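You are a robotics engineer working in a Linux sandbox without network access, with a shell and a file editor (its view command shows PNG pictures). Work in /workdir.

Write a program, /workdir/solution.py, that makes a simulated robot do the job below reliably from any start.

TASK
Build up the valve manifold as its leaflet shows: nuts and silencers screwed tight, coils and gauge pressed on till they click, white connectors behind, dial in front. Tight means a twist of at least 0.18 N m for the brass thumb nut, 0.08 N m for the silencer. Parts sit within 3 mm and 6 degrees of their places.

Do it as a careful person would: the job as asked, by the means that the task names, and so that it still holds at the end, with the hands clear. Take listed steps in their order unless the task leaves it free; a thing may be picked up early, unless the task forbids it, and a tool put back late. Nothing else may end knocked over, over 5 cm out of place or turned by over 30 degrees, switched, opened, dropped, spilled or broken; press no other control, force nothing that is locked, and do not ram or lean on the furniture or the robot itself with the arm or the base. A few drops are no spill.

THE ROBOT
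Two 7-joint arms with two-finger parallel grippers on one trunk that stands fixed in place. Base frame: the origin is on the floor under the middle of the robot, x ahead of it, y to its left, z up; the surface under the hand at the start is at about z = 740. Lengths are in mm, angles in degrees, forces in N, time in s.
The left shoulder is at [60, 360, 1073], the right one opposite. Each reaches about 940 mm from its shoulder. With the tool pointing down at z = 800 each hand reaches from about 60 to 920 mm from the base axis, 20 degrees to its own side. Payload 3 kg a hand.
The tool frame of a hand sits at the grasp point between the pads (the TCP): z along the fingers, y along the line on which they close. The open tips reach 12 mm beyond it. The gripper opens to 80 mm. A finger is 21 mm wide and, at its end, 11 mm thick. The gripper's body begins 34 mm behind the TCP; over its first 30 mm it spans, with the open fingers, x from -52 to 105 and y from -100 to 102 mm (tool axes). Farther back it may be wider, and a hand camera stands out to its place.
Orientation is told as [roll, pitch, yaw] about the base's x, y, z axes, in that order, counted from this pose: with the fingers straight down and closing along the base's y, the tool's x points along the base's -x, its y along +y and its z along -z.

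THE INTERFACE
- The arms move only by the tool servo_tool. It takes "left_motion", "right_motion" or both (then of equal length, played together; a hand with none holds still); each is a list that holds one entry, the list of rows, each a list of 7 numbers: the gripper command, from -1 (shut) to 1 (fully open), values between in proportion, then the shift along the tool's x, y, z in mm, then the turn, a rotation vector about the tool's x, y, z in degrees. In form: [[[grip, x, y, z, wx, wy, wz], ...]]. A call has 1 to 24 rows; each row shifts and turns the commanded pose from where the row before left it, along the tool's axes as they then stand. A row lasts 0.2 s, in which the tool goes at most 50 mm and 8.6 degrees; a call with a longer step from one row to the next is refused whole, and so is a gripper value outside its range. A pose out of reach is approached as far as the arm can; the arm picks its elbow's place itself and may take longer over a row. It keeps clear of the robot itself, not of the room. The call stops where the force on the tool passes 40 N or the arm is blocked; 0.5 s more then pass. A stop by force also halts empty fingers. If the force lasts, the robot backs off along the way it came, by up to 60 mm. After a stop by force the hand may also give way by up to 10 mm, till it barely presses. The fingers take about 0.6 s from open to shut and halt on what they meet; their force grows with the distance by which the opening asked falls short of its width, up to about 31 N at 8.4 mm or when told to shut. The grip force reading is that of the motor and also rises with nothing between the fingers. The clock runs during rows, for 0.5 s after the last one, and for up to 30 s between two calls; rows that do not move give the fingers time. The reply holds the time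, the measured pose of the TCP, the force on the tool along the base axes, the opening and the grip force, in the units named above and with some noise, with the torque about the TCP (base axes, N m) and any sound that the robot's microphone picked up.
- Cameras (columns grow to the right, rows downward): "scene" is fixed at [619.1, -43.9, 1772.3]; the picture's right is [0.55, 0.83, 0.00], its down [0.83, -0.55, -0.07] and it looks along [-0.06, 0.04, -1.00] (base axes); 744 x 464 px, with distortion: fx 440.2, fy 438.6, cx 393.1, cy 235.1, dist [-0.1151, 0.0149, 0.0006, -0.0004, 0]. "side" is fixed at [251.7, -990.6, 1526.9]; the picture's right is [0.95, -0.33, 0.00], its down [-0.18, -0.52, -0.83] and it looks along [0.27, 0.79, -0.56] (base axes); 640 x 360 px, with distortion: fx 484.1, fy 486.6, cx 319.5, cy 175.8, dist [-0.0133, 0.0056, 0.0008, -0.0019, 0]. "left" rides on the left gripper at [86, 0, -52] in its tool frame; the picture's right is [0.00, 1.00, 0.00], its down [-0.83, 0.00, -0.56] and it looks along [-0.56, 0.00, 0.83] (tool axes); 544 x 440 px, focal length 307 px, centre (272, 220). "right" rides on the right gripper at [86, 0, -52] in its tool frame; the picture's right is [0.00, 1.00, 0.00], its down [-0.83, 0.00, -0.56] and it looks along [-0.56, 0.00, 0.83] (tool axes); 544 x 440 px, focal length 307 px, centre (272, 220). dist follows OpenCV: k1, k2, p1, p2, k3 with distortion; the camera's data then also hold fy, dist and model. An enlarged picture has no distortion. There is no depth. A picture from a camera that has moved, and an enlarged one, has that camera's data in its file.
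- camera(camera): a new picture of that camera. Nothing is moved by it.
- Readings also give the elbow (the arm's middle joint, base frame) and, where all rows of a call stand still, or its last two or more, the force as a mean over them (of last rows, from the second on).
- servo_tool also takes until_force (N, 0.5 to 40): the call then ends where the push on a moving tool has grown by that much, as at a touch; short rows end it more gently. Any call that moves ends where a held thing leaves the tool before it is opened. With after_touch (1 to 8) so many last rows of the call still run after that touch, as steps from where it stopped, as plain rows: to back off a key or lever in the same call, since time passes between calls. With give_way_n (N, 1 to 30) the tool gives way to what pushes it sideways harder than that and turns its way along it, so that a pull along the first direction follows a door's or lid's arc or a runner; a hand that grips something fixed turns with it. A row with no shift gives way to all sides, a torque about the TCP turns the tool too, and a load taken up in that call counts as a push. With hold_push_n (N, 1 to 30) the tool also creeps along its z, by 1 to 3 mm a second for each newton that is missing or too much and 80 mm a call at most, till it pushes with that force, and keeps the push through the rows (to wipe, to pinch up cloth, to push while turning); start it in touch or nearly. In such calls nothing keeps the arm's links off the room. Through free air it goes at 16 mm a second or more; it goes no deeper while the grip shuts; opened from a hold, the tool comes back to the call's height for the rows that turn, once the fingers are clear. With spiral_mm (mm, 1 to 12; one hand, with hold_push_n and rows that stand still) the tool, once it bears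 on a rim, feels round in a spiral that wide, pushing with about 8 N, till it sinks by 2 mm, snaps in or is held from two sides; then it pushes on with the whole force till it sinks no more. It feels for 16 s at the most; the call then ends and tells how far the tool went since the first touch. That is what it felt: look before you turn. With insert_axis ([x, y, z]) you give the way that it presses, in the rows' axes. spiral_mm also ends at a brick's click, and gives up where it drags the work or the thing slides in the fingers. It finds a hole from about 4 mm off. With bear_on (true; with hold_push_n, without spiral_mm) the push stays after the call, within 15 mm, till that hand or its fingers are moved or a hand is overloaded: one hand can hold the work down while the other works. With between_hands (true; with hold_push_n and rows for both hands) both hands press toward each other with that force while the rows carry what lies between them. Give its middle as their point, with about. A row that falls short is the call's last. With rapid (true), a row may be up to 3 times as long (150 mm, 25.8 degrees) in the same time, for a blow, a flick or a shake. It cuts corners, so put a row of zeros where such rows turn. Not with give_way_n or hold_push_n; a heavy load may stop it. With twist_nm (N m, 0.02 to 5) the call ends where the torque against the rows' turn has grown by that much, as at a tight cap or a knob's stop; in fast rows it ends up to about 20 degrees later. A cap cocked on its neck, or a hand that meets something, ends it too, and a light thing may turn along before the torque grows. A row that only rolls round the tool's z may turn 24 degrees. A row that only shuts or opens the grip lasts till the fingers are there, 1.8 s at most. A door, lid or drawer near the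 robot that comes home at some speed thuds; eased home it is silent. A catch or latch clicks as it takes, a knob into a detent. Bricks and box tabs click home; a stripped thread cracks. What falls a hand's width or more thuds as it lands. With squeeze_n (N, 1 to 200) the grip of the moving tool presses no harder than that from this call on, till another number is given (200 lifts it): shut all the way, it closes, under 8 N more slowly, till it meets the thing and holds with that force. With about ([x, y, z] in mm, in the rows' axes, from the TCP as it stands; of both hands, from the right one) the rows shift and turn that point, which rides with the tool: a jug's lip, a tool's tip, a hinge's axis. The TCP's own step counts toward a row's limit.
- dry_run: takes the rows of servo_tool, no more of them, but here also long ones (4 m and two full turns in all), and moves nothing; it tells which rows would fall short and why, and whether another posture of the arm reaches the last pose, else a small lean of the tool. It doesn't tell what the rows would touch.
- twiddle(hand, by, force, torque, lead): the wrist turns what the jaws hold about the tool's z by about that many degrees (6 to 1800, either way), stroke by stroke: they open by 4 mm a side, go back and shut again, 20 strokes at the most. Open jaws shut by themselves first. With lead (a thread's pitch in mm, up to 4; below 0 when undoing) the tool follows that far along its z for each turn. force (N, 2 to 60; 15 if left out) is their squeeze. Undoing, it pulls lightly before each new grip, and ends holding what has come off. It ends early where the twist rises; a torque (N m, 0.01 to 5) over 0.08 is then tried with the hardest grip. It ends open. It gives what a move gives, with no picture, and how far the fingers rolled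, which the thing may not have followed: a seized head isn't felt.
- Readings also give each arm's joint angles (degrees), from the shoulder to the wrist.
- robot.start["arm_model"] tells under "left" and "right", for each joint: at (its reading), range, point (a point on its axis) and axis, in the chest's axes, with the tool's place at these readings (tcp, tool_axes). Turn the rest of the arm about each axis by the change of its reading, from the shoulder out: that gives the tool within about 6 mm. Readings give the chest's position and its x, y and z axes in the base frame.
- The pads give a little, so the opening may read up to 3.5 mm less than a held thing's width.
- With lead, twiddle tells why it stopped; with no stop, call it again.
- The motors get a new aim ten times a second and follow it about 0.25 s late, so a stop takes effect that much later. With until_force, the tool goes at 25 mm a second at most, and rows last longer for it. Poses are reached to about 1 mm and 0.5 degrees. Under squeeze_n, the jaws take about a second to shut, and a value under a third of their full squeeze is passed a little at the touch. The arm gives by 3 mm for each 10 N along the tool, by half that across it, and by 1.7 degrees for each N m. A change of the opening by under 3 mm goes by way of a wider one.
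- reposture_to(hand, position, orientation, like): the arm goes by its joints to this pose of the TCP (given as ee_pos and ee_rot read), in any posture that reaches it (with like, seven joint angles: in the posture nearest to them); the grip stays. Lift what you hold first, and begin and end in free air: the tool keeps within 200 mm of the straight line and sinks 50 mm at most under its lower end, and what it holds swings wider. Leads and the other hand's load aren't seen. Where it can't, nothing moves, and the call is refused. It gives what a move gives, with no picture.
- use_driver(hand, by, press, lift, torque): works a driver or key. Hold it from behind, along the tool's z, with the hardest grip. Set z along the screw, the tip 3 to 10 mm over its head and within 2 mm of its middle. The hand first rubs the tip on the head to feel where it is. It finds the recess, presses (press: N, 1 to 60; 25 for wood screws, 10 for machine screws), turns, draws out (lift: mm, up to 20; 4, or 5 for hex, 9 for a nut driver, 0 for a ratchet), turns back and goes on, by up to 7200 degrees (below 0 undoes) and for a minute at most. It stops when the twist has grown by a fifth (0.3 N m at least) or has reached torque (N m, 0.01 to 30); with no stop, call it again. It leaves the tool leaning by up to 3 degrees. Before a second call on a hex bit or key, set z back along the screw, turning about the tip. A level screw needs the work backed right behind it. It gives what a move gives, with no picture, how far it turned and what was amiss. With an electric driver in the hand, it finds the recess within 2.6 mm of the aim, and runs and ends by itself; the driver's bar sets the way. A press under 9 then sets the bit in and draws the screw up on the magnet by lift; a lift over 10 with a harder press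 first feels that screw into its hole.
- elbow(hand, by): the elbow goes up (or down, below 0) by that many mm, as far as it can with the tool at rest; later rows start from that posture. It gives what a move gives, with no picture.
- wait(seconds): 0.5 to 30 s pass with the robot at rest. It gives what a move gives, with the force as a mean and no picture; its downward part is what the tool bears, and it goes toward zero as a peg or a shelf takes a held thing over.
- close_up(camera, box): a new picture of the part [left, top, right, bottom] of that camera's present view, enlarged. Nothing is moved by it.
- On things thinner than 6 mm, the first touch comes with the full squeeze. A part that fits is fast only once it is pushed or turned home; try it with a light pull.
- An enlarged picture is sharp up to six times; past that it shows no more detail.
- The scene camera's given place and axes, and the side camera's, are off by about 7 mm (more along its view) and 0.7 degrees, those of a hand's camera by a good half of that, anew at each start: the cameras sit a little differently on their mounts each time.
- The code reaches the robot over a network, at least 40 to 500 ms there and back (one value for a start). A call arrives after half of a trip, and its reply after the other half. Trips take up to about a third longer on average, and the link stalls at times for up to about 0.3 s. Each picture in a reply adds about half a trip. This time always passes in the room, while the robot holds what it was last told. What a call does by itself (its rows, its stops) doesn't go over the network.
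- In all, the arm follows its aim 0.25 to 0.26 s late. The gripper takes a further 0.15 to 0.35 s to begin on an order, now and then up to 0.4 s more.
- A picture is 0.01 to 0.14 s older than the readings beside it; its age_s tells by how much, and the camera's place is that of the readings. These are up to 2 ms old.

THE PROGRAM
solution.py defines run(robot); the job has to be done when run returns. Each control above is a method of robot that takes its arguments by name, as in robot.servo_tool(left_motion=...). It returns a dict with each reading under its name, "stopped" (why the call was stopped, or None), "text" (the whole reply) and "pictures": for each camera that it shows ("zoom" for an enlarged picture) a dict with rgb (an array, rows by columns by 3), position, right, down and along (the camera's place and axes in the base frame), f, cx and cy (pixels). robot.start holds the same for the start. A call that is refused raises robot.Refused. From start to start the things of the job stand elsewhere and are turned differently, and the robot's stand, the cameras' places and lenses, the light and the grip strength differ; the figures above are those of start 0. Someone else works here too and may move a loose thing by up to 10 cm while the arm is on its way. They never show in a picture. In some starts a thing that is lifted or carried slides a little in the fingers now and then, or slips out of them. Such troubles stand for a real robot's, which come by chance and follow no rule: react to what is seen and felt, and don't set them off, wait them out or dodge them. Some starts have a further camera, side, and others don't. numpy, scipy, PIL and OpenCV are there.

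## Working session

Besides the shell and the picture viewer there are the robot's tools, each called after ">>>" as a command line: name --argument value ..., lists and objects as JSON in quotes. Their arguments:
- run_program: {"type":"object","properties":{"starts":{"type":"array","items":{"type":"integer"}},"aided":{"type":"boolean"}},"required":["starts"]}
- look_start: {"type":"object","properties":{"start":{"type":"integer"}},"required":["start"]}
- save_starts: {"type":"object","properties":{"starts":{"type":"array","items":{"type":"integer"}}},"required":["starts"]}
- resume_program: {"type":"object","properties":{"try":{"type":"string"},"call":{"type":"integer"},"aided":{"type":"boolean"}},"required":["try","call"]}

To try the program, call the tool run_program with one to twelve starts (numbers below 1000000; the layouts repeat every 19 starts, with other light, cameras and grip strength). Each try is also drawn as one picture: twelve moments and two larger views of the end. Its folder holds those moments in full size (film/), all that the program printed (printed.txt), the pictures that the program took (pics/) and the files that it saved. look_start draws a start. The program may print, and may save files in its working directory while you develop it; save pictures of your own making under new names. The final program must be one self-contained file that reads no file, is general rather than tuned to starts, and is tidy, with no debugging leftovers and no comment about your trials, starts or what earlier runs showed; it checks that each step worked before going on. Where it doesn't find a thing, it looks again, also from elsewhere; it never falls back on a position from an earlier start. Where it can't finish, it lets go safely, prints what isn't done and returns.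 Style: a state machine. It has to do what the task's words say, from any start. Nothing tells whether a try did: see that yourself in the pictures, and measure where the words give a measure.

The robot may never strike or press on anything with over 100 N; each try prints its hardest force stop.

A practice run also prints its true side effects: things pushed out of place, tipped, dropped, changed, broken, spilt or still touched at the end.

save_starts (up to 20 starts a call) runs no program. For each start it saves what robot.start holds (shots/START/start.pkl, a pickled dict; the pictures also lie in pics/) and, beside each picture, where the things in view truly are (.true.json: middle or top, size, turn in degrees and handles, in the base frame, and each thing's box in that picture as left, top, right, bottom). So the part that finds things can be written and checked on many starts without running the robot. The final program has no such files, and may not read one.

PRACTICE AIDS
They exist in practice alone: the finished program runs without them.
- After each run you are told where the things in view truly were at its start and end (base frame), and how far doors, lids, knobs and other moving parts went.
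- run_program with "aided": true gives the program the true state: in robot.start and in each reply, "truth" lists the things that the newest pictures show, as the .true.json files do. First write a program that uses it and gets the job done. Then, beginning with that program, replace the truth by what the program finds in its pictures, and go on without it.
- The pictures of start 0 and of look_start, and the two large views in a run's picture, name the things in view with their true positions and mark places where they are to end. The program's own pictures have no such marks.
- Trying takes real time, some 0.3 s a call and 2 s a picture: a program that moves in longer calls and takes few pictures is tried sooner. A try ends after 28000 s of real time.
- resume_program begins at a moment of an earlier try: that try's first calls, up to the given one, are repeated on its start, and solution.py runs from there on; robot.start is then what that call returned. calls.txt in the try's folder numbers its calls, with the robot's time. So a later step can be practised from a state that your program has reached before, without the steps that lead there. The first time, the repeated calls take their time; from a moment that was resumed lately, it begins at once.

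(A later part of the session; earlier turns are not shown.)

```bash
cd /workdir; cat dev/why.py dev/t_plan.py dev/late.py dev/probe.py dev/hook.py dev/env.py dev/build.sh dev/ed.py dev/lg.sh
```

```text
def why(sc,part,seat,n=8):
    near=sc.cloud(part.centre,part); far=sc.cloud(seat.pose[:3,3],part); res=[]
    for g in grasps(part.kind):
      for tw in twins(part.kind):
        p=part.pose@tw@g.pose
        if lean_of(p)>56: continue
        for h in H:
            if not h.reaches(p): continue
            body=apply(p,BODY_POINTS); fg=apply(p,finger_points(g.opening)); l=apply(inverse(p),near)
            lr=leaflet_room(sc,h,p,body)
            if lr<-5: continue
            pl=min(hand_cost(sc,h,shift(z=seat.drop)@seat.pose@t@g.pose,far,g.width,g.width+RELEASE) for t in twins(part.kind))
            m=dict(table=fg[:,2].min()-TABLE_Z+.6,finger=finger_gap(l,g.width,g.opening)-.6,body=body_gap(h,l)-1,lf=sc.leaflet_gap(fg)-1,lb=lr-5,bt=min(body[:,2].min()-TABLE_Z,apply(p,h.balls)[:,2].min()-BALL_RADIUS-TABLE_Z)-2)
            res.append((min(m.values())-3*(pl>99),{k:round(float(v),1) for k,v in m.items() if v<3},'place',round(pl,1),'g',round(g.cost,1),h.side,g.width,g.opening,pp(g.pose),round(lean_of(p))))
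    res.sort(key=lambda r:-r[0])
    for r in res[:n]: print(*r[1:])
exec(open('/workdir/dev/env.py').read()); exec(open('/workdir/dev/top.py').read())
H=[FakeHand('right'),FakeHand('left')]
def load(name):
    if name.isdigit():
        d=pickle.load(open(f'/workdir/runs/008_start{name}/data.pkl','rb')); sc=Scene(d['frame'])
        sc.leaflet,sc.rack,P=pickle.load(open(f'/tmp/scene{name}.pkl','rb')); sc.parts=[Part(*p) for p in P]; return sc
    R=Run(name); s=[s for s in R.snaps if s['tag']=='stock']; sc=R.scene(s[min(1,len(s)-1)] if name>'025' else s[0])
    if name in('025_start10','025_start12'): sc.rack=sc.rack@shift(y=50 if name[-1]=='0' else -50)
    if name=='025_start18': sc=R.scene(s[0])
    return sc
def say(x): out.append(x); print('   ',x,flush=True)
for st in sys.argv[1:]:
    sc=load(st); F=sc.manifold; out=[]; T=time.time()
    for i in range(40):
        seat=sc.next_seat()
        if not seat: break
        t0=time.time()
        if sc.occupant(seat):
            if seat.torque: w,h,_=TURNING_HOLDS[seat.kind]; x=free_yaws(sc,H,sc.occupant(seat),apply(seat.pose,(0,0,h)),w,w+6); out.append(f'[{round(x[1]-x[2])}]') if x[1]-x[2]<270 else 0
            seat.passes_done+=1; continue
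        if not sc.loose(seat.kind): out.append('MISSING '+seat.kind); sc.parts.append(Part(seat.kind,seat.pose.copy())); continue
        p=next_plan(sc,H,seat)
        if not p: say('NO PLAN '+seat.kind); sc.loose(seat.kind)[0].pose=seat.pose.copy(); continue
        t1=time.time(); h=p.hand; B=h.raised(p.pick@shift(z=-BACK)); A=viewpoint(sc,h,apply(p.part.pose,p.part.shape.skin[::7]),sc.things(p.part),[B],200)
        h.aim=h.park; route(sc,h,A); h.aim=A; route(sc,h,B)
        if isinstance(p,Slide):
            w=p.way/SLIP[p.part.kind]; say(f'SLIDE {p.part.kind} {w[:2].round()} lean {lean_of(p.pick):.0f} ({t1-t0:.0f}s)'); fl=p.part.shape.resting(turn(z=heading(p.part.pose[:3,0])),p.part.centre+w)
            p.part.pose=fl if sc.gaps(apply(fl,p.part.shape.skin),p.part).min()>0 else shift(*w)@p.part.pose; continue
        h.load=apply(inverse(p.grasp.pose),p.part.shape.corners); h.aim=h.raised(p.pick); route(sc,h,h.raised(p.target@p.grasp.pose)); h.load=NO_LOAD
        if p.cost>5 or p.seat is not seat: say(f"{'' if p.seat is seat else 'ASIDE '}{p.part.kind} {p.cost:.1f} w{p.grasp.width:.0f}/{p.grasp.opening:.0f} lean {lean_of(p.pick):.0f},{lean_of(p.target@p.grasp.pose):.0f} ({t1-t0:.0f}s)")
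        p.part.pose=p.target
    print(st,f'{time.time()-T:.0f}s:',' | '.join(out),flush=True)


_seats=leaflet_seats
_open=Scene.open_seats
Scene.open_seats=lambda s:[q for q in _open(s) if s.seats.index(q) in (0,4,11,14,15,16)]


def probe(job,i0=0):
    """dev: measure the twist at which each screwed part turns on, and how far it can go before cracking"""
    for seat in job.scene.seats:
        part=job.scene.occupant(seat)
        if not seat.torque or not part: continue
        job.seat,job.part=seat,part; seat.passes_done=len(seat.passes)-1
        job.start_screwing(); hand=job.hand; job.unwind(); idle=hand.mean_torque(); job.take_hold(TURNING_HOLDS[seat.kind].squeeze if i0 else 200); out=[]; y0=hand.lean_and_roll(hand.pose)[1]
        for i in range(PROBE_STEPS):
            hand.roll(1.5); t=hand.mean_torque()-idle; out.append((round(y0-hand.lean_and_roll(hand.pose)[1],1),round(float(t),2)))
            if 'crack' in hand.sounds or t>1.5: break
        note('PROBE',seat.kind,out,hand.sounds); print('PROBE',seat.kind,[t for _,t in out],hand.sounds)
        hand.set_grip(hand.opening+6); seat.passes_done+=1
PROBE_STEPS=14
_finish=Job.finish
def finish(self):
    if not self.scene.open_seats():
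        try: probe(self)
        except Exception: note(traceback.format_exc())
    return _finish(self)
Job.finish=finish


# ---- development hook
import pickle, time, traceback
np.set_printoptions(precision=2, suppress=True, linewidth=200)
LOG=[]; VIEWS=[]; SNAPS=[]; CLOCK=[0.0]; JOB=[None]; TRUTH=[None]
def note(*a):
    LOG.append(f'{CLOCK[0]:6.1f} '+' '.join(str(x) for x in a))
    with open('log.txt','a') as f: f.write(LOG[-1]+'\n')
def pp(p): return f'{p[:3,3]} r{rotation_vector(p).round(1)}'
def rel(p): return pp(inverse(JOB[0].scene.manifold)@p)
_read=Hand.read
def read(s,r):
    _read(s,r); CLOCK[0]=r['t']; s.force=np.array(r[s.side+'_ft_force']); s.squeeze=r[s.side+'_gripper_force']
    x=[l for l in r['text'].split('\n') if l.strip() and not l.startswith(('stops so far','stopped in row','left_','right_','chest','t:','left joints','right joints'))]
    if x and r['t']>0: note('      text',x)
    if r.get('stopped'): note('      stop',s.side,r['stopped'][:70],s.force)
Hand.read=read
_look=Hand.look
def look(s,*a):
    v=_look(s,*a); v.n=len(VIEWS)
    VIEWS.append(dict(side=s.side,tool=v.tool,opening=v.opening,focal=v.focal,size=v.size,centre=v.centre,jpg=cv2.imencode('.jpg',v.rgb[:,:,::-1],[1,96,cv2.IMWRITE_JPEG_SAMPLING_FACTOR,cv2.IMWRITE_JPEG_SAMPLING_FACTOR_444])[1],t=CLOCK[0],truth=TRUTH[0],drift=v.tool[:3,3]-s.pose[:3,3]))
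    return v
Hand.look=look
def wrap(cls,name,after):
    f=getattr(cls,name)
    def g(s,*a,**k):
        r=f(s,*a,**k); after(s,r,*a,**k); return r
    setattr(cls,name,g)
def after_feel(s,r,goal,force,step):
    if r or force in(3,CLICK_FORCE) or force>25 or step==1.5: note('    feel',force,r,'miss',s.pose[:3,3]-goal[:3,3],'F',s.force,'w',s.opening)
wrap(Hand,'feel',after_feel)
wrap(Hand,'set_grip',lambda s,r,o,**k: note('    grip',round(o,1),k,'->',s.opening,s.squeeze,s.force) if o==0 else 0)
wrap(Hand,'rub',lambda s,r,o,p: note('    rub',np.round(o[0][:2],1),rel(s.pose if JOB[0].held is None else s.pose@JOB[0].held),s.force))
wrap(Hand,'mean_torque',lambda s,r: note('    torque',round(r,3)))
wrap(Hand,'roll',lambda s,r,a,**k: note('    roll',round(a,1),r,'yaw',round(s.lean_and_roll(s.pose)[1],1),'T',s.torque,s.force) if a>0 else 0)
def snap(tag,views,**k):
    sc=JOB[0].scene; SNAPS.append(dict(tag=tag,t=CLOCK[0],views=[v.n for v in views],parts=[(p.kind,p.pose.copy()) for p in sc.parts],rack=sc.rack,leaflet=sc.leaflet,done=[q.passes_done for q in sc.seats],**k))
_review=review
def review(scene,views,subject=None):
    before={p:p.pose for p in scene.parts}; snap('review',views,subject=None if subject is None else scene.parts.index(subject)); t=time.process_time()
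    result=_review(scene,views,subject)
    for p,q in before.items():
        if p is subject or p not in scene.parts or distance(p.pose,q)>1.5 or twist(p.pose,q)>5:
            note('   ','SUBJ' if p is subject else 'also',p.kind,'GONE' if p not in scene.parts else '',rel(p.pose),'d',apply(p.pose,p.shape.centre)-apply(q,p.shape.centre),round(twist(p.pose,q),1),'a',round(Fit(p.shape,p.pose,views,scene.things(p)).agreement,2),'v',[v.n for v in views])
    snap('reviewed',views,subject=None if subject is None else (subject.kind,subject.pose))
    return result
_stock=take_stock
def take_stock(scene,views,whole):
    before=list(scene.parts); t=time.process_time(); _stock(scene,views,whole); snap('stock',views)
    for p in scene.parts:
        if p not in before: note('    found',p.kind,p.centre.round(1),'tilt',round(angle_between(p.pose[:3,2],UP)),'yaw',round(heading(p.pose[:3,0])))
    note('    stock',len(scene.parts),'rack',scene.rack is not None and rel(scene.rack),'leaflet',rel(scene.leaflet),'cpu',round(time.process_time()-t),'v',[v.n for v in views])
_held=fit_held
def fit_held(shape,pose,view,contact):
    r=_held(shape,pose,view,contact); snap('held',[view],kind=JOB[0].part.kind,before=pose,after=r.pose,contact=contact)
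    note('    held d',apply(r.pose,shape.centre)-apply(pose,shape.centre),'r',rotation_vector(r.pose@inverse(pose)).round(1),'a',round(r.agreement,2),'v',view.n); return r
_adjust=adjust
def adjust(s,f):
    r=_adjust(s,f); note('    adjust',len(s),pp(r[0]),round(r[1],3)); return r
_match=match_manifold
def match_manifold(v,f,reach,y):
    r=_match(v,f,reach,y)
    if reach[0]>50: note('    match',round(float(r[0]),2))
    return r
class Spy:
    def __init__(s,r): s.r=r; s.start=r.start; s.Refused=r.Refused
    def __getattr__(s,a):
        def f(**k):
            r=getattr(s.r,a)(**k)
            if 'truth' in r: TRUTH[0]=r['truth']
            if a=='dry_run' and 'short' in r['text']: note('      dry',r['text'][:300])
            return r
        return f
def save():
    j=JOB[0]; pickle.dump(dict(frame=j.scene.manifold,mounts={h.side:h.lens.mount for h in j.hands},gains={h.side:h.lens.gain for h in j.hands},shoulders={h.side:h.shoulder for h in j.hands},views=VIEWS,snaps=SNAPS),open('data.pkl','wb'))
def jrun(self):
    state=self.locate; JOB[0]=self; t0=time.time()
    while state:
        try:
            name=state.__name__; t=time.process_time()
            if name not in('stroke',): note(name)
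            state=state()
            if name in('choose','approach') and isinstance(self.plan,Slide): p=self.plan; note('   SLIDE',p.part.kind,p.hand.side,rel(p.pick),'way',p.way,'cpu',round(time.process_time()-t,1))
            elif name in('choose','approach') and self.plan:
                p=self.plan; note('  ',self.scene.seats.index(self.seat),p.part.kind,p.hand.side,'cost',round(p.cost,1),'w',p.grasp.width,p.grasp.opening,'G',pp(p.grasp.pose),'lean',round(lean_of(p.pick)),round(lean_of(p.target@p.grasp.pose)),'' if p.seat is self.seat else 'ASIDE '+rel(p.seat.pose),'out',p.way_out if p.way_out.any() else '','cpu',round(time.process_time()-t,1))
            if name=='insert': note('    at',pp(inverse(self.plan.target)@self.hand.pose@self.held),self.hand.sounds)
            if name=='start_screwing': note('    span',self.hand.side,np.round(self.stroke_ends))
            if name=='choose': note('    joints',[np.round(h.joints).astype(int).tolist() for h in self.hands]); save(); STOP(self)
        except (Trouble,self.robot.Refused) as trouble:
            note('TROUBLE',name,trouble); print(f'{CLOCK[0]:.0f} {name}: {trouble}')
            state=None if state==self.finish else self.recover
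    note('END real',round(time.time()-t0))
Job.run=jrun
def STOP(job): pass
def run(robot):
    try: Job(Spy(robot)).run()
    except Exception: note('CRASH',traceback.format_exc()); print(traceback.format_exc()[-600:])
    finally: save()
import pickle,time,glob,json,os,sys
for f in sorted(glob.glob('/workdir/src/*.py')): exec(compile(open(f).read(),f,'exec'))
np.set_printoptions(precision=2,suppress=True,linewidth=200)
def pp(p): return f'{p[:3,3]} r{rotation_vector(p).round(1)}'
def unpack(d,lens):
    v=View.__new__(View); v.__dict__.update(d); v.lens=lens; v.maps={}
    if 'jpg' in d: v.rgb=cv2.imdecode(d['jpg'],1)[:,:,::-1].copy()
    v.size=vec(*v.rgb.shape[1::-1]); return v
def loadrun(path):
    d=pickle.load(open(path,'rb')); L={}
    for s,m in d['mounts'].items(): L[s]=Lens(); L[s].mount=m
    for k in ('survey','close','cal'): d[k]=[unpack(x,L[s]) for s,x in d.get(k,[])]
    d['lens']=L; return d
class FakeHand(Hand):
    def __init__(s,side,shoulder=None,lens=None):
        s.side=side; s.outward=1 if side=='left' else -1; s.shoulder=vec(60,360*s.outward,1073) if shoulder is None else shoulder
        s.balls=BODY_BALLS*(1,s.outward,1); s.load=NO_LOAD; s.lens=lens or Lens(); s.aim=s.park=placed(tool_down(),(450,400*s.outward,1000))
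class Run:
    def __init__(s,name):
        s.d=d=pickle.load(open(f'/workdir/runs/{name}/data.pkl','rb')); s.L={}
        for k,m in d['mounts'].items(): s.L[k]=Lens(); s.L[k].mount=m; s.L[k].gain=d['gains'][k]
        s.F=d['frame']; s.snaps=d['snaps']; s.hands=[FakeHand(k,d['shoulders'][k],s.L[k]) for k in('right','left')]; s.cache={}
    def view(s,n):
        if n not in s.cache: x=s.d['views'][n]; s.cache[n]=unpack(x,s.L[x['side']])
        return s.cache[n]
    def snap(s,n,tag=None): return [x for x in s.snaps if n in x['views'] and tag in(None,x['tag'])][-1]
    def scene(s,x):
        sc=Scene(s.F); sc.rack=x['rack']; sc.leaflet=x['leaflet']; sc.parts=[Part(k,p) for k,p in x['parts']]
        for q,f in zip(sc.seats,x.get('done',[])): q.passes_done=f
        return sc
def draw(im,view,shape,pose,others=(),col=None,sc=1):
    e=Edges(shape,pose,view,others,1.2)
    if not e.count: return
    uv=(view.project(apply(pose,shape.points[e.index]))+.5)*sc-.5
    for (u,v),s in zip(uv,e.support()):
        cv2.circle(im,(int(u*16),int(v*16)),14,col or ((0,255,0) if s>.3 else (255,0,255)),-1,cv2.LINE_AA,4)
def crop(im,view,P,span,size=320,sc=1):
    u,v=view.project(P)*sc; r=span/2*view.scale(P)*sc; k=size/2/r
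    return cv2.warpAffine(im,np.array([[k,0,size/2-u*k],[0,k,size/2-v*k]]),(size,size),flags=cv2.INTER_CUBIC)
def shot(view,items,P,span,size=320,label='',others=()):
    sc=max(1,size/(span*view.scale(P))); im=cv2.resize(view.rgb,None,fx=sc,fy=sc,interpolation=cv2.INTER_CUBIC)
    for s,p in items: draw(im,view,s,p,others,sc=sc)
    im=np.ascontiguousarray(crop(im,view,P,span,size,sc)[::-1,::-1]); cv2.putText(im,label,(3,13),0,.45,(255,255,0),1); return im
def sheet(ims,cols,f='/tmp/a.png'):
    ims=list(ims); ims+=[ims[0]*0]*(-len(ims)%cols)
    cv2.imwrite(f,np.vstack([np.hstack(ims[i:i+cols]) for i in range(0,len(ims),cols)])[:,:,::-1])
KIND={'valve gasket':'gasket','blanking block':'block','clamp bar':'bar','solenoid coil':'coil','brass thumb nut':'nut'}
def truepose(t):
    k=KIND.get(t['name'],t['name']); s=SHAPES[k]
    return k,shift(*t['centre'])@turn(z=t.get('yaw',-90)+90)@shift(*-s.centre)
#!/bin/sh
cd /workdir; cat src/*.py dev/hook.py "$@" > solution.py; python -m py_compile solution.py && python -m pyflakes solution.py 2>/dev/null | head
def sub(f,a,b,n=1):
    p='/workdir/src/'+f if not f.startswith('dev/') else '/workdir/'+f; s=open(p).read()
    assert s.count(a)>=1,('missing',f,a[:60]); assert n==0 or s.count(a)==n,('count',f,s.count(a),a[:60])
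    open(p,'w').write(s.replace(a,b))
def between(f,a,b,new):
    p='/workdir/src/'+f; s=open(p).read(); i=s.index(a); j=s.index(b,i) if b else len(s)
    open(p,'w').write(s[:i]+new+s[j:])
#!/bin/sh
# lg.sh run from to
grep -v '^ *$' /workdir/runs/$1/log.txt | grep -v '  text \|  stop ' | awk -v a=${2:-0} -v b=${3:-99999} '$1>=a && $1<=b' | grep -v '^ *[0-9.]* \(choose\|approach\|grasp\|carry\|line_up\|insert\|release\|check\|recover\|let_go\)$' | tr -s ' ' | cut -c1-${W:-190}
```

```bash
cd /workdir; cat src/30_view.py src/32_colour.py src/35_calib.py src/40_fit.py
```

```text
# ---------------------------------------------------------------- pictures

CAMERA_IN_TOOL = np.array([[0, -0.8264, -0.5631, 86], [1, 0, 0, 0],
                           [0, -0.5631, 0.8264, -52], [0, 0, 0, 1]])
PICTURE_SIZE, FOCAL = vec(544, 440), 307


class Lens:
    """What is learnt about a hand's camera: its true mount and its colour cast."""

    def __init__(self):
        self.mount = CAMERA_IN_TOOL.copy()
        self.gain = np.ones(3, np.float32)


class View:
    """What a hand's camera takes in at a pose and an opening of the hand, with the picture if there is one."""

    def __init__(self, lens, tool, opening, picture=None):
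        self.lens, self.tool, self.opening = lens, tool, opening
        self.focal, self.size, self.centre = FOCAL, PICTURE_SIZE, PICTURE_SIZE / 2 - 0.5
        self.maps = {}
        if picture is not None:
            self.rgb = np.asarray(picture["rgb"], np.uint8)
            self.focal, self.size = picture["f"], vec(*self.rgb.shape[1::-1])
            self.centre = vec(picture["cx"], picture["cy"]) - 0.5

    @property
    def camera(self):
        return self.tool @ self.lens.mount

    def project(self, points):
        local = apply(inverse(self.camera), points)
        return self.centre + self.focal * local[..., :2] / np.maximum(local[..., 2:], 1.0)

    def rays(self, pixels):
        flat = (np.asarray(pixels, float) - self.centre) / self.focal
        return np.concatenate([flat, np.ones_like(flat[..., :1])], -1) @ self.camera[:3, :3].T

    def onto(self, pixels, height):
        """Where the rays of these pixels meet a level plane."""
        eye, rays = self.camera[:3, 3], self.rays(pixels)
        return eye + rays * ((height - eye[2]) / np.minimum(rays[..., 2:], -1e-3))

    def scale(self, points):
        """Pixels per mm at these points."""
        return self.focal / np.maximum(apply(inverse(self.camera), points)[..., 2], 1.0)

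    @property
    def magnification(self):
        """Pixels per mm on the bench, in the middle of the picture."""
        return float(self.scale(self.onto(self.size / 2, TABLE_Z + 10)))

    def covers(self, pixels, margin=2):
        return np.all((pixels >= margin) & (pixels <= self.size - 1 - margin), axis=-1)

    def grey(self):
        return cv2.cvtColor(self.rgb, cv2.COLOR_RGB2GRAY).astype(np.float32)

    def smoothed(self, step=1.0):
        """Colours without the camera's cast, blurred to suit samples that many pixels apart."""
        sigma = 0.6 if step < 1.5 else 1.0 if step < 3 else 1.8
        if sigma not in self.maps:
            self.maps[sigma] = cv2.GaussianBlur(self.rgb.astype(np.float32), (0, 0), sigma) * (self.lens.gain / 255)
        return self.maps[sigma]


def sample(image, pixels):
    pixels = np.asarray(pixels, np.float32)
    return cv2.remap(image, pixels[..., 0], pixels[..., 1], cv2.INTER_LINEAR,
                     borderMode=cv2.BORDER_REPLICATE)


def plane_grid(xs, ys, z=0.0):
    x, y = np.meshgrid(xs, ys, indexing="ij")
    return np.stack([x, y, np.full(x.shape, z)], axis=-1)


def disc(radius):
    size = 2 * int(round(radius)) + 1
    return cv2.getStructuringElement(cv2.MORPH_ELLIPSE, (size, size))


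HUES = {"orange": (13.3, 6, 0.45), "red": (2.8, 6, 0.5), "yellow": (48, 7, 0.55), "brass": (40.5, 6.5, 0.42),
        "green": (131, 25, 0.25), "blue": (218, 12, 0.45)}
GREYS = ("steel", "white", "black")
TABLE_COLOUR = vec(155, 148, 136)


def ramp(values, low, high):
    return np.clip((values - low) / (high - low), 0, 1)


def likeness(colours, name):
    """From 0 to 1, how much each colour looks like the named one."""
    hue, saturation, value = cv2.split(cv2.cvtColor(np.ascontiguousarray(colours, np.float32), cv2.COLOR_RGB2HSV))
    if name in HUES:
        middle, width, least = HUES[name]
        off = abs((hue - middle + 180) % 360 - 180)
        vivid = ramp(saturation, least - 0.12, least + 0.05) * ramp(value, 0.06, 0.14)
        return vivid * ramp(off, 1.4 * width, 0.7 * width)
    if name == "black":
        return ramp(value, 0.4, 0.27) * ramp(saturation * value, 0.07, 0.035)
    warmth = (colours[..., 0] - colours[..., 2]) / (value + 0.02)
    if name == "white":
        return ramp(value, 0.22, 0.4) * ramp(saturation, 0.22, 0.14) * ramp(warmth, 0.1, 0.05) * ramp(warmth, -0.08, -0.03)
    return ramp(saturation, 0.4, 0.28) * ramp(warmth, 0.07, 0.0)


def colour_gain(view, manifold):
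    """The gains that give the table around the manifold its proper colour."""
    grid = plane_grid(np.r_[-95:-55:4, 50:125:4], np.arange(-250, 250, 4), -MANIFOLD_HEIGHT)
    pixels = view.project(apply(manifold, grid))
    colours = sample(view.rgb.astype(np.float32) + 1, pixels)[view.covers(pixels)]
    brightness = colours.mean(axis=1, keepdims=True)
    return (TABLE_COLOUR / np.median(colours / brightness, axis=0) / np.median(brightness)).astype(np.float32)


# ---------------------------------------------------------------- manifold and camera mounts

def dark_spots(view, frame, xs, ys, radius):
    """How much darker than its surroundings each point of the frame's plane looks."""
    step = xs[1] - xs[0]
    pixels = view.project(apply(frame, plane_grid(xs, ys)))
    flat = cv2.GaussianBlur(sample(view.grey(), pixels), (0, 0), 0.6)
    around = cv2.morphologyEx(flat, cv2.MORPH_CLOSE, disc(radius / step))
    return (1 - flat / np.maximum(around, 20)) * (around > 20) * view.covers(pixels)


def match_manifold(view, frame, reach, yaws):
    """The level pose near the frame that best explains the holes and pins in the view, with its score.

    Several heights are tried, since the camera may sit nearer or farther than it is said to.
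    """
    return max((match_holes(view, frame @ shift(z=rise), reach, yaws) for rise in range(-18, 19, 6)),
               key=lambda match: match[0])


def match_holes(view, frame, reach, yaws):
    step = 0.75
    xs = np.arange(-reach[0] - 90, reach[0] + 90, step)
    ys = np.arange(-reach[1] - 190, reach[1] + 190, step)
    small, large = (cv2.GaussianBlur(dark_spots(view, frame, xs, ys, radius), (0, 0), 1.3)
                    for radius in (4.5, 9))
    sight = apply(inverse(frame), view.camera[:3, 3])
    pins = PINS + vec(*(-4 * sight[:2] / sight[2]), 0)
    rows, columns = int(2 * reach[0] / step), int(2 * reach[1] / step)
    best = 0, frame
    for yaw in yaws:
        total = np.zeros((rows, columns), np.float32)
        for spots, points, weight in ((small, PORTS, 1), (small, pins, 0.5), (large, SOCKETS, 1)):
            for x, y, _ in apply(turn(z=yaw), points):
                i, j = int(round((x + 90) / step)), int(round((y + 190) / step))
                total += weight * np.minimum(spots[i:i + rows, j:j + columns], 0.45)
        i, j = np.unravel_index(total.argmax(), total.shape)
        if total[i, j] > best[0]:
            best = total[i, j], frame @ shift(i * step - reach[0], j * step - reach[1]) @ turn(z=yaw)
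    return best


def port_pixels(view, frame):
    """The ports that the view shows clearly: their places on the manifold and their pixels."""
    xs = np.arange(-6, 6.01, 0.2)
    grid = plane_grid(xs, xs)
    radius = np.linalg.norm(grid, axis=-1)
    grey, found = view.grey(), []
    for port in PORTS:
        centre = port.copy()
        for _ in range(4):
            pixels = view.project(apply(frame, centre + grid))
            patch = sample(grey, pixels)
            dark, light = np.median(patch[radius < 1.8]), np.percentile(patch[abs(radius - 4) < 0.5], 35)
            weight = np.clip((light - patch) / max(light - dark, 1) * 2 - 0.5, 0, 1) * (radius < 4)
            centre = centre + (grid * weight[..., None]).sum((0, 1)) / max(weight.sum(), 1)
        is_round = weight[abs(radius - 3.7) < 0.3].mean() < 0.06 and weight[radius < 2].mean() > 0.9
        if is_round and dark < 0.75 * light and view.covers(pixels).all():
            found.append((port, view.project(apply(frame, centre))))
    return found


def adjust(sightings, frame):
    """Fits the manifold's pose and the cameras' mounts to the ports seen.

    The mounts are updated in place. Returns the pose and the misfit in mm.
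    """
    lenses = list({id(view.lens): view.lens for view, _ in sightings}.values())

    def unpack(x):
        for k, lens in enumerate(lenses):
            error = x[4 + 6 * k:10 + 6 * k]
            lens.mount = CAMERA_IN_TOOL @ shift(*error[:3]) @ turn(*error[3:])
        return frame @ shift(*x[:3]) @ turn(z=x[3])

    def misfits(x):
        pose, result = unpack(x), []
        for view, found in sightings:
            points = apply(pose, [port for port, _ in found])
            result.append((view.project(points) - [pixel for _, pixel in found]) / view.scale(points)[:, None])
        return np.concatenate(result).ravel()

    weights = np.concatenate([[0, 0, 0.02, 0]] + [[0.03] * 3 + [0.3] * 3] * len(lenses))
    x = least_squares(lambda x: np.concatenate([misfits(x), weights * x]), np.zeros(len(weights)),
                      loss="soft_l1", f_scale=0.3).x
    return unpack(x), float(np.sqrt(np.mean(misfits(x) ** 2)))


# ---------------------------------------------------------------- fitting shapes to pictures

FREE = vec(0.01, 0.01, 0.01, 0.01, 0.01, 0.01)
LEVEL = vec(0.01, 0.01, 50, 50, 50, 0.01)
BETWEEN_PADS = vec(10, 5, 0.1, 5, 0.5, 5)


@functools.cache
def finger_solids(opening):
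    half = opening / 2
    outlines = ([(-7, half), (11.5, half), (11.5, half + 15), (-7, half + 15)],
                [(-36, half + 9), (-7, half + 6), (-7, half + 16), (-25, half + 26), (-36, half + 26)])
    return [Solid([(z, sign * y) for z, y in outline][::sign], -10, 10, None, turn(y=-90))
            for outline in outlines for sign in (1, -1)]


def in_sight(view, points, others, grow=1.0):
    """Which points are in the picture, and hidden neither by the fingers nor by other things."""
    eye = view.camera[:3, 3]
    seen = view.covers(view.project(points), 4) & ((points - eye) @ view.camera[:3, 2] > 20)
    middle = points.mean(axis=0)
    spread = np.linalg.norm(points - middle, axis=1).max()
    sight = unit(eye - middle)
    for solids, pose, margin in [(finger_solids(round(view.opening)), view.tool, grow)] + [(s.solids, p, -0.6) for s, p in others]:
        back = inverse(pose)
        centres = apply(pose, [solid.centre for solid in solids]) - middle
        aside = np.linalg.norm(np.cross(centres, sight), axis=1)
        for solid, offset in zip(solids, aside):
            if offset < solid.radius + spread + 2:
                seen &= ~solid.hides(apply(back, points), apply(back, eye), margin)
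    return seen


class Edges:
    """The edges that one view shows near those of a shape in a pose."""

    def __init__(self, shape, pose, view, others, reach):
        eye = apply(inverse(pose), view.camera[:3, 3])
        sight = eye - shape.points
        first, second = ((normals * sight).sum(axis=1) > 0 for normals in (shape.first, shape.second))
        chosen = np.flatnonzero((first != second) | (first & second & ~shape.blends))
        for solid in shape.solids:
            chosen = chosen[~solid.hides(shape.points[chosen], eye, -0.5)]
        self.total = len(chosen)
        if len(chosen):
            chosen = chosen[in_sight(view, apply(pose, shape.points[chosen]), others)]
        self.count = len(chosen)
        if not self.count:
            return
        self.index, self.shape = chosen, shape
        local = shape.points[chosen]
        points = apply(pose, local)
        across = unit(np.cross(shape.tangents[chosen], sight[chosen]))
        across *= np.sign((across * shape.outward[chosen]).sum(axis=1, keepdims=True) + 1e-9)
        self.jacobian = np.c_[across, np.radians(np.cross(local - shape.centre, across))]
        self.pixel = float(1 / view.scale(points).mean())
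        step = max(0.7 * self.pixel, reach / 12)
        span = math.ceil(reach / step) + 3
        offsets = np.arange(-span, span + 1) * step
        lines = local[:, None] + offsets[:, None] * across[:, None]
        along = shape.tangents[chosen][:, None] * np.where(shape.is_ring[chosen], 0.3, 0.6)[:, None, None]
        image = view.smoothed(step / self.pixel)
        colours = np.mean([sample(image, view.project(apply(pose, lines + k * along))) for k in (-1, 0, 1)], axis=0)
        roots = np.sqrt(colours + 0.02)
        change = np.linalg.norm(roots[:, 2:] - roots[:, :-2], axis=-1)
        strength = change / (change + 0.035)
        like = np.zeros(colours.shape[:2], np.float32)
        for colour in set(shape.colours[chosen]):
            rows = shape.colours[chosen] == colour
            like[rows] = np.maximum(likeness(colours[rows], colour), 0.4 * (colour in ("steel", "white")))
        self.is_outline = (first != second)[chosen] | shape.is_ring[chosen]
        inside, outside = np.maximum(like[:, :-6], like[:, 1:-5]), np.minimum(like[:, 6:], like[:, 5:-1])
        fits = np.where(self.is_outline[:, None], inside * (1 - 0.5 * outside), np.maximum(inside, outside))
        before, here, after = change[:, 1:-3], change[:, 2:-2], change[:, 3:-1]
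        peaks = strength[:, 2:-2] * (0.15 + 0.85 * fits) * (here > before) * (here >= after)
        places = offsets[3:-3] + step * np.clip(0.5 * (after - before) / (2 * here - before - after + 1e-6), -0.5, 0.5)
        best = np.argsort(-peaks, axis=1)[:, :4]
        self.places, self.peaks = np.take_along_axis(places, best, 1), np.take_along_axis(peaks, best, 1)

    def support(self):
        """For each edge point, how well the picture bears it out, from 0 to 1."""
        width = math.hypot(self.shape.roughness, 0.7 * self.pixel)
        return (self.peaks * np.exp(-0.5 * (self.places / width) ** 2)).max(axis=1)


def nudge(shape, pose, change):
    """The pose shifted and turned about the shape's centre, in its own axes."""
    return pose @ shift(*(shape.centre + change[:3])) @ turn(*change[3:]) @ shift(*-shape.centre)


def refine(shape, pose, views, others=(), reach=3.0, stiffness=FREE, frame=None):
    """Moves the shape till its edges lie on those of the views.

    stiffness weighs the shifts and turns that lead away from the given pose, along the axes
    of the frame, or else along those of the base and about the shape's centre.
    """
    start = pose
    frame = shift(*apply(pose, shape.centre)) if frame is None else frame
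    lever = np.cross(np.eye(3), apply(inverse(pose), frame[:3, 3]) - shape.centre).T
    to_frame = np.kron(np.eye(2), (inverse(frame) @ pose)[:3, :3])
    to_frame[:3, 3:] = to_frame[:3, :3] @ np.radians(lever)
    spring = to_frame.T @ np.diag(stiffness) @ to_frame
    for reach in [r for r in (reach, reach / 2, reach / 4) if r > 1.2] + [1.2, 0.8]:
        found = [edges for edges in (Edges(shape, pose, view, others, max(reach, 2 / view.scale(pose[:3, 3])))
                                     for view in views) if edges.count]
        if not found:
            break
        jacobian, places, peaks = (np.concatenate([getattr(edges, name) for edges in found])
                                   for name in ("jacobian", "places", "peaks"))
        blur = np.concatenate([np.full(edges.count, 0.7 * edges.pixel) for edges in found])[:, None]
        back = np.r_[apply(inverse(pose) @ start, shape.centre) - shape.centre, rotation_vector(inverse(pose) @ start)]
        change = np.zeros(6)
        for width in np.geomspace(0.6 * reach, 0.2 * reach, 8):
            variance = width ** 2 + blur ** 2
            weights = peaks ** 2 * np.exp(-0.5 * (places - (jacobian @ change)[:, None]) ** 2 / variance)
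            weights /= (weights.sum(axis=1, keepdims=True) + 0.08) * variance * 20
            change = np.linalg.solve((jacobian.T * weights.sum(axis=1)) @ jacobian + spring,
                                     jacobian.T @ (weights * places).sum(axis=1) + spring @ back)
        pose = nudge(shape, pose, change)
    return pose


class Fit:
    """A pose of a shape, and how well some views bear it out."""

    def __init__(self, shape, pose, views, others=()):
        self.shape, self.pose, self.views, self.others = shape, pose, views, others
        found = [Edges(shape, pose, view, others, max(1.2, 2.5 / view.scale(pose[:3, 3]))) for view in views]
        found = [edges for edges in found if edges.count > 0.2 * edges.total]
        support = np.concatenate([[0]] + [edges.support() for edges in found])
        weights = np.concatenate([[1]] + [np.where(edges.is_outline, 1, 0.5) / edges.pixel for edges in found])
        self.agreement, self.weight = float(support @ weights / weights.sum()), weights.sum()

    def merit(self):
        """A measure for choosing between poses of one thing; it counts the colours of small features too."""
        total = (self.agreement - 0.12) * self.weight * (1 + 0.05 * self.pose[2, 2])
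        features = [patch for patch in self.shape.patches if patch[0] != self.shape.colour]
        for view, (colour, points, areas) in itertools.product(self.views, features):
            eye, placed_points = apply(inverse(self.pose), view.camera[:3, 3]), apply(self.pose, points)
            seen = in_sight(view, placed_points, self.others) & ~self.shape.solids[0].hides(points, eye, -0.3)
            like = likeness(sample(view.smoothed(), view.project(placed_points)[None]), colour)[0]
            total += 0.2 * view.scale(self.pose[:3, 3]) * (seen * np.maximum(areas @ unit(eye), 0)) @ (like - 0.4)
        return total


@functools.cache
def lookalikes(shape):
    """The turns that leave a shape's main body about where it was."""
    body, found = shape.solids[0], []
    for rotation in Rotation.create_group("O").as_rotvec(degrees=True):
        change = shift(*body.centre) @ turn(*rotation) @ shift(*-body.centre)
        if body.gap(apply(change, body.corners)).max() < 2.5:
            found.append(change)
    return found


def laid_down(shape, pose, eye, floor):
    """The pose at rest that looks about the same from the eye, or None.

    The shape stands upright with its origin at the floor's height, or without one lies on the table.
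    """
    up = min(shape.rests @ pose[:3, :3].T, key=lambda rest: angle_between(rest, UP)) if floor is None else pose[:3, 2]
    centre = apply(pose, shape.centre)
    level = shape.resting(turn(*swing(up, UP)) @ pose, centre)
    if floor is not None:
        level[2, 3] = floor
    rise = apply(level, shape.centre)[2] - centre[2]
    if angle_between(up, UP) > 9 or not -5 < rise < 8:
        return None
    return shift(*(rise * (centre - eye)[:2] / (centre - eye)[2])) @ level


def fit(shape, pose, views, others, floors):
    """The best fit near a pose; it also tries the shape turned round, and at rest on the table or a floor."""
    pose = refine(shape, pose, views, others)
    turned = [Fit(shape, pose @ change, views, others) for change in lookalikes(shape)]
    fits = []
    for option in sorted(turned, key=lambda option: -option.merit)[:1 + len(turned) // 8]:
        free = refine(shape, option.pose, views, others, 2.0)
        if apply(free, shape.corners)[:, 2].min() > TABLE_Z - 1.5:
            fits.append(Fit(shape, free, views, others))
        for floor in (None, *floors):
            level = laid_down(shape, free, views[-1].camera[:3, 3], floor)
            if level is not None:
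                fits.append(Fit(shape, refine(shape, level, views, others, 2.0, LEVEL), views, others))
                fits[-1].merit *= 1.07
    return max(fits, key=lambda option: option.merit, default=Fit(shape, pose, (), others))


def fit_held(shape, pose, view, contact):
    """The best fit of a part that may have slid down between the pads, or swivelled about their contact."""
    closing = view.tool[:3, 1]
    sideways = unit(np.cross(closing, UP))
    frame = shift(*apply(view.tool, contact))
    frame[:3, :3] = np.stack([sideways, closing, np.cross(sideways, closing)], axis=1)
    options = []
    for slide, angle in itertools.product((0, -3, 3, 7, 11), (0, -10, 10, -22, 22)):
        start = frame @ shift(z=-slide) @ turn(y=angle) @ inverse(frame) @ pose
        result = Fit(shape, refine(shape, start, [view], (), 3.0, BETWEEN_PADS, frame), [view])
        options.append((result.agreement * (1 - 0.012 * abs(slide) - 0.006 * abs(angle) - 0.05 * bool(options)), result))
    return max(options, key=lambda option: option[0])[1]
```

```bash
cd /workdir; cat src/50_find.py; ls runs | tail -30
```

```text
# ---------------------------------------------------------------- finding things

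LOOKS_LIKE = {"steel": ("black", "white"), "black": ("steel",), "brass": ("yellow",)}
RANDOM = np.random.default_rng(0)


def evidence(view, colour, things, width):
    """Positive where the view shows that colour on something new, negative where it shows another."""
    like = likeness(view.smoothed(), colour).astype(np.float32)
    unsure, explained = (np.zeros(like.shape, np.uint8) for _ in range(2))
    bodies = [(finger_solids(round(view.opening)), view.tool)] + [(shape.solids, pose) for shape, pose in things]
    for solids, pose in bodies:
        for solid in solids:
            corners = view.project(apply(pose, solid.corners)).clip(-4000, 4000)
            is_alike = solid.colour in LOOKS_LIKE.get(colour, ()) + (None, colour)
            cv2.fillConvexPoly(explained if is_alike else unsure, cv2.convexHull(corners.round().astype(np.int32)), 1)
    explained = cv2.dilate(explained, disc(2))
    like[explained > 0] = 0
    too_wide = round((2.2 if colour in GREYS else 2.7) * width * view.magnification)
    like -= cv2.morphologyEx(like, cv2.MORPH_OPEN, np.ones((too_wide, too_wide), np.uint8))
    image = cv2.GaussianBlur(np.maximum(1.7 * like, np.maximum(0.45 * unsure, 0.65 * explained)) - 0.7, (0, 0), 1.2)
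    image[[0, -1]] = image[:, [0, -1]] = 0
    return image.astype(np.float32)


def hot_spots(scene, views, images, spacing, count):
    """The places over the bench at which most views show the colour."""
    grid = apply(scene.manifold, plane_grid(np.arange(BENCH_FRONT, 290, 4), np.arange(-500, 460, 4)))
    images = [cv2.GaussianBlur(np.maximum(image, 0), (0, 0), 4 * view.magnification) for view, image in zip(views, images)]
    layers, heights = [], TABLE_Z + vec(2, 11, 21, 32, 44, 56, 68)
    for height in heights:
        grid[..., 2] = height
        total, seen = 0, 0.5
        for view, image in zip(views, images):
            pixels = view.project(grid)
            covered = view.covers(pixels)
            total, seen = total + covered * sample(image, pixels), seen + covered
        in_front = LEAFLET.gap(apply(inverse(scene.leaflet), grid)) > 0
        layers.append(total / seen * in_front * (1 - 0.002 * (height - TABLE_Z)))
    heat, level, found = np.max(layers, axis=0) * (1 - 0.6 * scene.abroad(grid)), np.argmax(layers, axis=0), []
    while len(found) < count and heat.max() > 0.12:
        best = np.unravel_index(heat.argmax(), heat.shape)
        found.append(vec(*grid[best][:2], heights[level[best]]))
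        heat[np.linalg.norm(grid - grid[best], axis=-1) < spacing] = 0
    return found


def colour_scores(shape, rotations, centres, views, images):
    """For many poses at once, the area of the shape on which the views show its colours."""
    total = 0
    for view, by_colour in zip(views, images):
        camera = inverse(view.camera)
        to_camera, middles = (camera[:3, :3] @ rotations).astype(np.float32), apply(camera, centres).astype(np.float32)
        sight = -(unit(middles)[:, None] @ to_camera)[:, 0]
        score = 0
        for colour, points, areas in shape.patches:
            local = (points - shape.centre).astype(np.float32) @ to_camera.transpose(0, 2, 1) + middles[:, None]
            pixels = view.centre + view.focal * local[..., :2] / np.maximum(local[..., 2:], 1)
            score += (np.maximum(sight @ areas.T, 0) * sample(by_colour[colour], pixels)).sum(axis=1)
        total += np.where(score > 0, score, 0.5 * score)
    return total / len(views)


def match_colours(shape, spot, views, images, is_plain):
    """The poses near a spot in which the shape covers most of its colours.

    A plain pose is the shape's first rest on the table; otherwise it may lie or lean anyhow.
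    """
    count, kept, brood = (500, 2, 50) if is_plain else (2400, 8, 40)
    rests = Rotation.from_rotvec([swing(rest + 1e-6, UP) for rest in shape.rests[:1 if is_plain else None]], degrees=True)
    props = RANDOM.choice([0] if is_plain else [0, 0.25, 0.8], (count, 1))
    turns = (Rotation.from_euler("z", RANDOM.uniform(0, 360, (count, 1)), degrees=True)
             * Rotation.from_rotvec(RANDOM.normal(size=(count, 3)) * props) * rests[RANDOM.integers(len(rests), size=count)])
    centres = spot + RANDOM.normal(0, 3 + 0.12 * shape.radius, (count, 3)) - 100 * UP * (props == 0)
    for spread in (1.0, 0.7, 0.5, 0.35, 0.2, None):
        rotations = turns.as_matrix()
        lowest = TABLE_Z - (rotations[:, 2] @ (shape.corners - shape.centre).T).min(axis=1)
        centres[:, 2] = np.maximum(centres[:, 2], lowest)
        scores = colour_scores(shape, rotations, centres, views, images)
        scores -= abs(scores) * 0.003 * (centres[:, 2] - lowest)
        best, left = [], scores.copy()
        for _ in range(kept):
            best.append(left.argmax())
            left[rotations[:, :, shape.main_axis] @ rotations[best[-1], :, shape.main_axis] > 0.9] = -np.inf
        if spread is None:
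            return [shift(*centres[k]) @ turn(*turns[k].as_rotvec(degrees=True)) @ shift(*-shape.centre)
                    for k in best[:kept // 2] if scores[k] > 0.6 * max(scores.max(), 1)]
        parents = np.repeat(best, brood)
        steps = RANDOM.normal(0, spread, (len(parents), 6))
        steps[::brood] = 0
        steps[:, 2:5] *= RANDOM.random((len(parents), 1)) < (0 if is_plain else 0.6)
        turns = Rotation.from_rotvec(steps[:, 3:] * 5 / shape.radius) * turns[parents]
        centres = centres[parents] + steps[:, :3] * (3 + 0.06 * shape.radius) * (1, 1, 0.6)


def nearest_views(views, point, count=4):
    """The views that show a point best."""
    showing = [view for view in views if in_sight(view, point[None], ())[0]]
    return sorted(showing, key=lambda view: -view.scale(point) * (1 + view.covers(view.project(point), 40)))[:count]


def candidates(scene, shape, views, is_plain):
    """Yields poses in which a shape would explain colours that nothing in the scene explains."""
    width = np.median(np.ptp(shape.corners, axis=0))
    images = {view: {colour: evidence(view, colour, scene.things() + [(LEAFLET, scene.leaflet)], width)
                     for colour, _, _ in shape.patches} for view in views}
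    for spot in hot_spots(scene, views, [images[view][shape.colour] for view in views], 12 + shape.radius / 2, 8):
        chosen = nearest_views(views, spot)
        if chosen:
            yield from match_colours(shape, spot, chosen, [images[view] for view in chosen], is_plain)


def find(scene, shape, views, guesses=()):
    """Yields, best first, the poses of a shape that the views show and the scene doesn't hold yet."""
    def rated(pose, is_final):
        chosen = nearest_views(views, apply(pose, shape.centre))
        if not chosen or not scene.is_free(shape, pose, 0.45):
            return 0, pose
        if is_final:
            result = fit(shape, pose, chosen, scene.things(), scene.floors(shape, pose))
        else:
            result = Fit(shape, refine(shape, pose, chosen, scene.things(), 3 + shape.radius / 30), chosen, scene.things())
        rating = result.agreement * scene.plausibility(shape, result.pose) * min(0.7 + 0.15 * len(chosen), 1)
        return rating * scene.is_free(shape, result.pose), result.pose

    rough = []
    for poses, least in ((guesses, 1.4), (candidates(scene, shape, views, True), 1.4),
                         (candidates(scene, shape, views, False), 1.0)):
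        rough = sorted(rough + [rated(pose, False) for pose in poses], key=lambda entry: -entry[0])
        while True:
            rough = [entry for entry in rough if entry[0] > 0.6 * shape.least_agreement and scene.is_free(shape, entry[1])]
            final = [rated(pose, True) for _, pose in rough[:1 if least > 1 else 3]]
            rating, pose = max(final, key=lambda entry: entry[0], default=(0, None))
            if rating < least * shape.least_agreement:
                break
            yield pose


def find_leaflet(manifold, views):
    """The pose of the leaflet behind the manifold in which all views agree on its print, or None."""
    grid = plane_grid(np.arange(30, 140, 1.5), np.arange(-200, 150, 1.5))[..., ::-1]
    best = 0.3, None
    for foot in range(170, 320, 2):
        pose = leaflet_pose(manifold, foot)
        prints = []
        for view in views:
            pixels = view.project(apply(pose, grid))
            flat = cv2.GaussianBlur(sample(view.grey(), pixels), (0, 0), 1.0)
            prints.append((flat - cv2.GaussianBlur(flat, (0, 0), 6), view.covers(pixels) & (pixels[..., 1] < 335)))
        scores = [np.corrcoef(first[seen & also], second[seen & also])[0, 1]
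                  for (first, seen), (second, also) in itertools.combinations(prints, 2) if (seen & also).sum() > 1500]
        if scores and np.mean(scores) > best[0]:
            best = np.mean(scores), pose
    return best[1]


def find_rack(scene, views):
    """The rack's pose, or None; its ribs repeat, so a fit is tried at each of their steps."""
    for pose in find(scene, RACK, views):
        level = RACK.resting(turn(z=heading(pose[:3, 0])), apply(pose, RACK.centre))
        poses = [refine(RACK, level @ shift(y=y), views, scene.things(), 3.0, LEVEL) for y in range(-100, 101, 50)]
        return max(poses, key=lambda pose: Fit(RACK, pose, views, scene.things()).agreement)
    return None


def review(scene, views, subject=None):
    """Corrects the poses of the parts that the views show well, and forgets those that are gone.

    Returns the parts that the views bear out only weakly.
    """
    loose, doubtful = scene.loose(), []
    for part in sorted(scene.parts, key=lambda part: part is not subject):
        shape, others = part.shape, scene.things(part)
        skin = apply(part.pose, shape.skin[::7])
        showing = [view for view in views if part is subject or in_sight(view, skin, others).mean() > 0.7]
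        if len(showing) < 2:
            continue
        is_settled = part is not subject and part not in loose
        if is_settled and Fit(shape, part.pose, showing, others).agreement > 0.6 * shape.least_agreement:
            continue
        result = fit(shape, part.pose, showing, others, scene.floors(shape, part.pose))
        certainty = result.agreement / shape.least_agreement
        if certainty < (0.8 if part is subject else 0.55):
            scene.parts.remove(part)
            continue
        if certainty > 0.8:
            part.pose = result.pose
        if certainty < 1.2 and not is_settled:
            doubtful.append(part)
    return doubtful


def take_stock(scene, views, is_whole):
    """Brings the scene up to date with the views, and adds the missing things that they show.

    With views of the whole bench, the rack and the doubtful parts are sought afresh.
    """
    doubtful = review(scene, views)
    for kind in ("blue valve", "yellow valve", "red valve", "block", "gasket", "nut", "coil", "gauge", "silencer", "bar"):
        if kind == "coil" and is_whole:
            known, scene.rack = scene.rack, None
            rack = find_rack(scene, views)
            scene.rack = known if rack is None else rack
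        doubted = [part for part in doubtful if part.kind == kind and is_whole]
        scene.parts = [part for part in scene.parts if part not in doubted]
        missing = sum(seat.kind == kind for seat in scene.seats) - sum(part.kind == kind for part in scene.parts)
        guesses = scene.stands(SHAPES[kind]) + [part.pose for part in doubted]
        for pose in itertools.islice(find(scene, SHAPES[kind], views, guesses), missing):
            scene.parts.append(Part(kind, pose))
017_start38
017_start57
018_start57
019_start38
020_start38
020_start57
021_start0
021_start16
021_start19
021_start2
021_start3
021_start4
021_start6
021_start9
022_start0
022_start1
023_start0
023_start1
024_start1
025_start0
025_start10
025_start12
025_start13
025_start15
025_start17
025_start18
025_start3
025_start4
025_start8
025_start9
```

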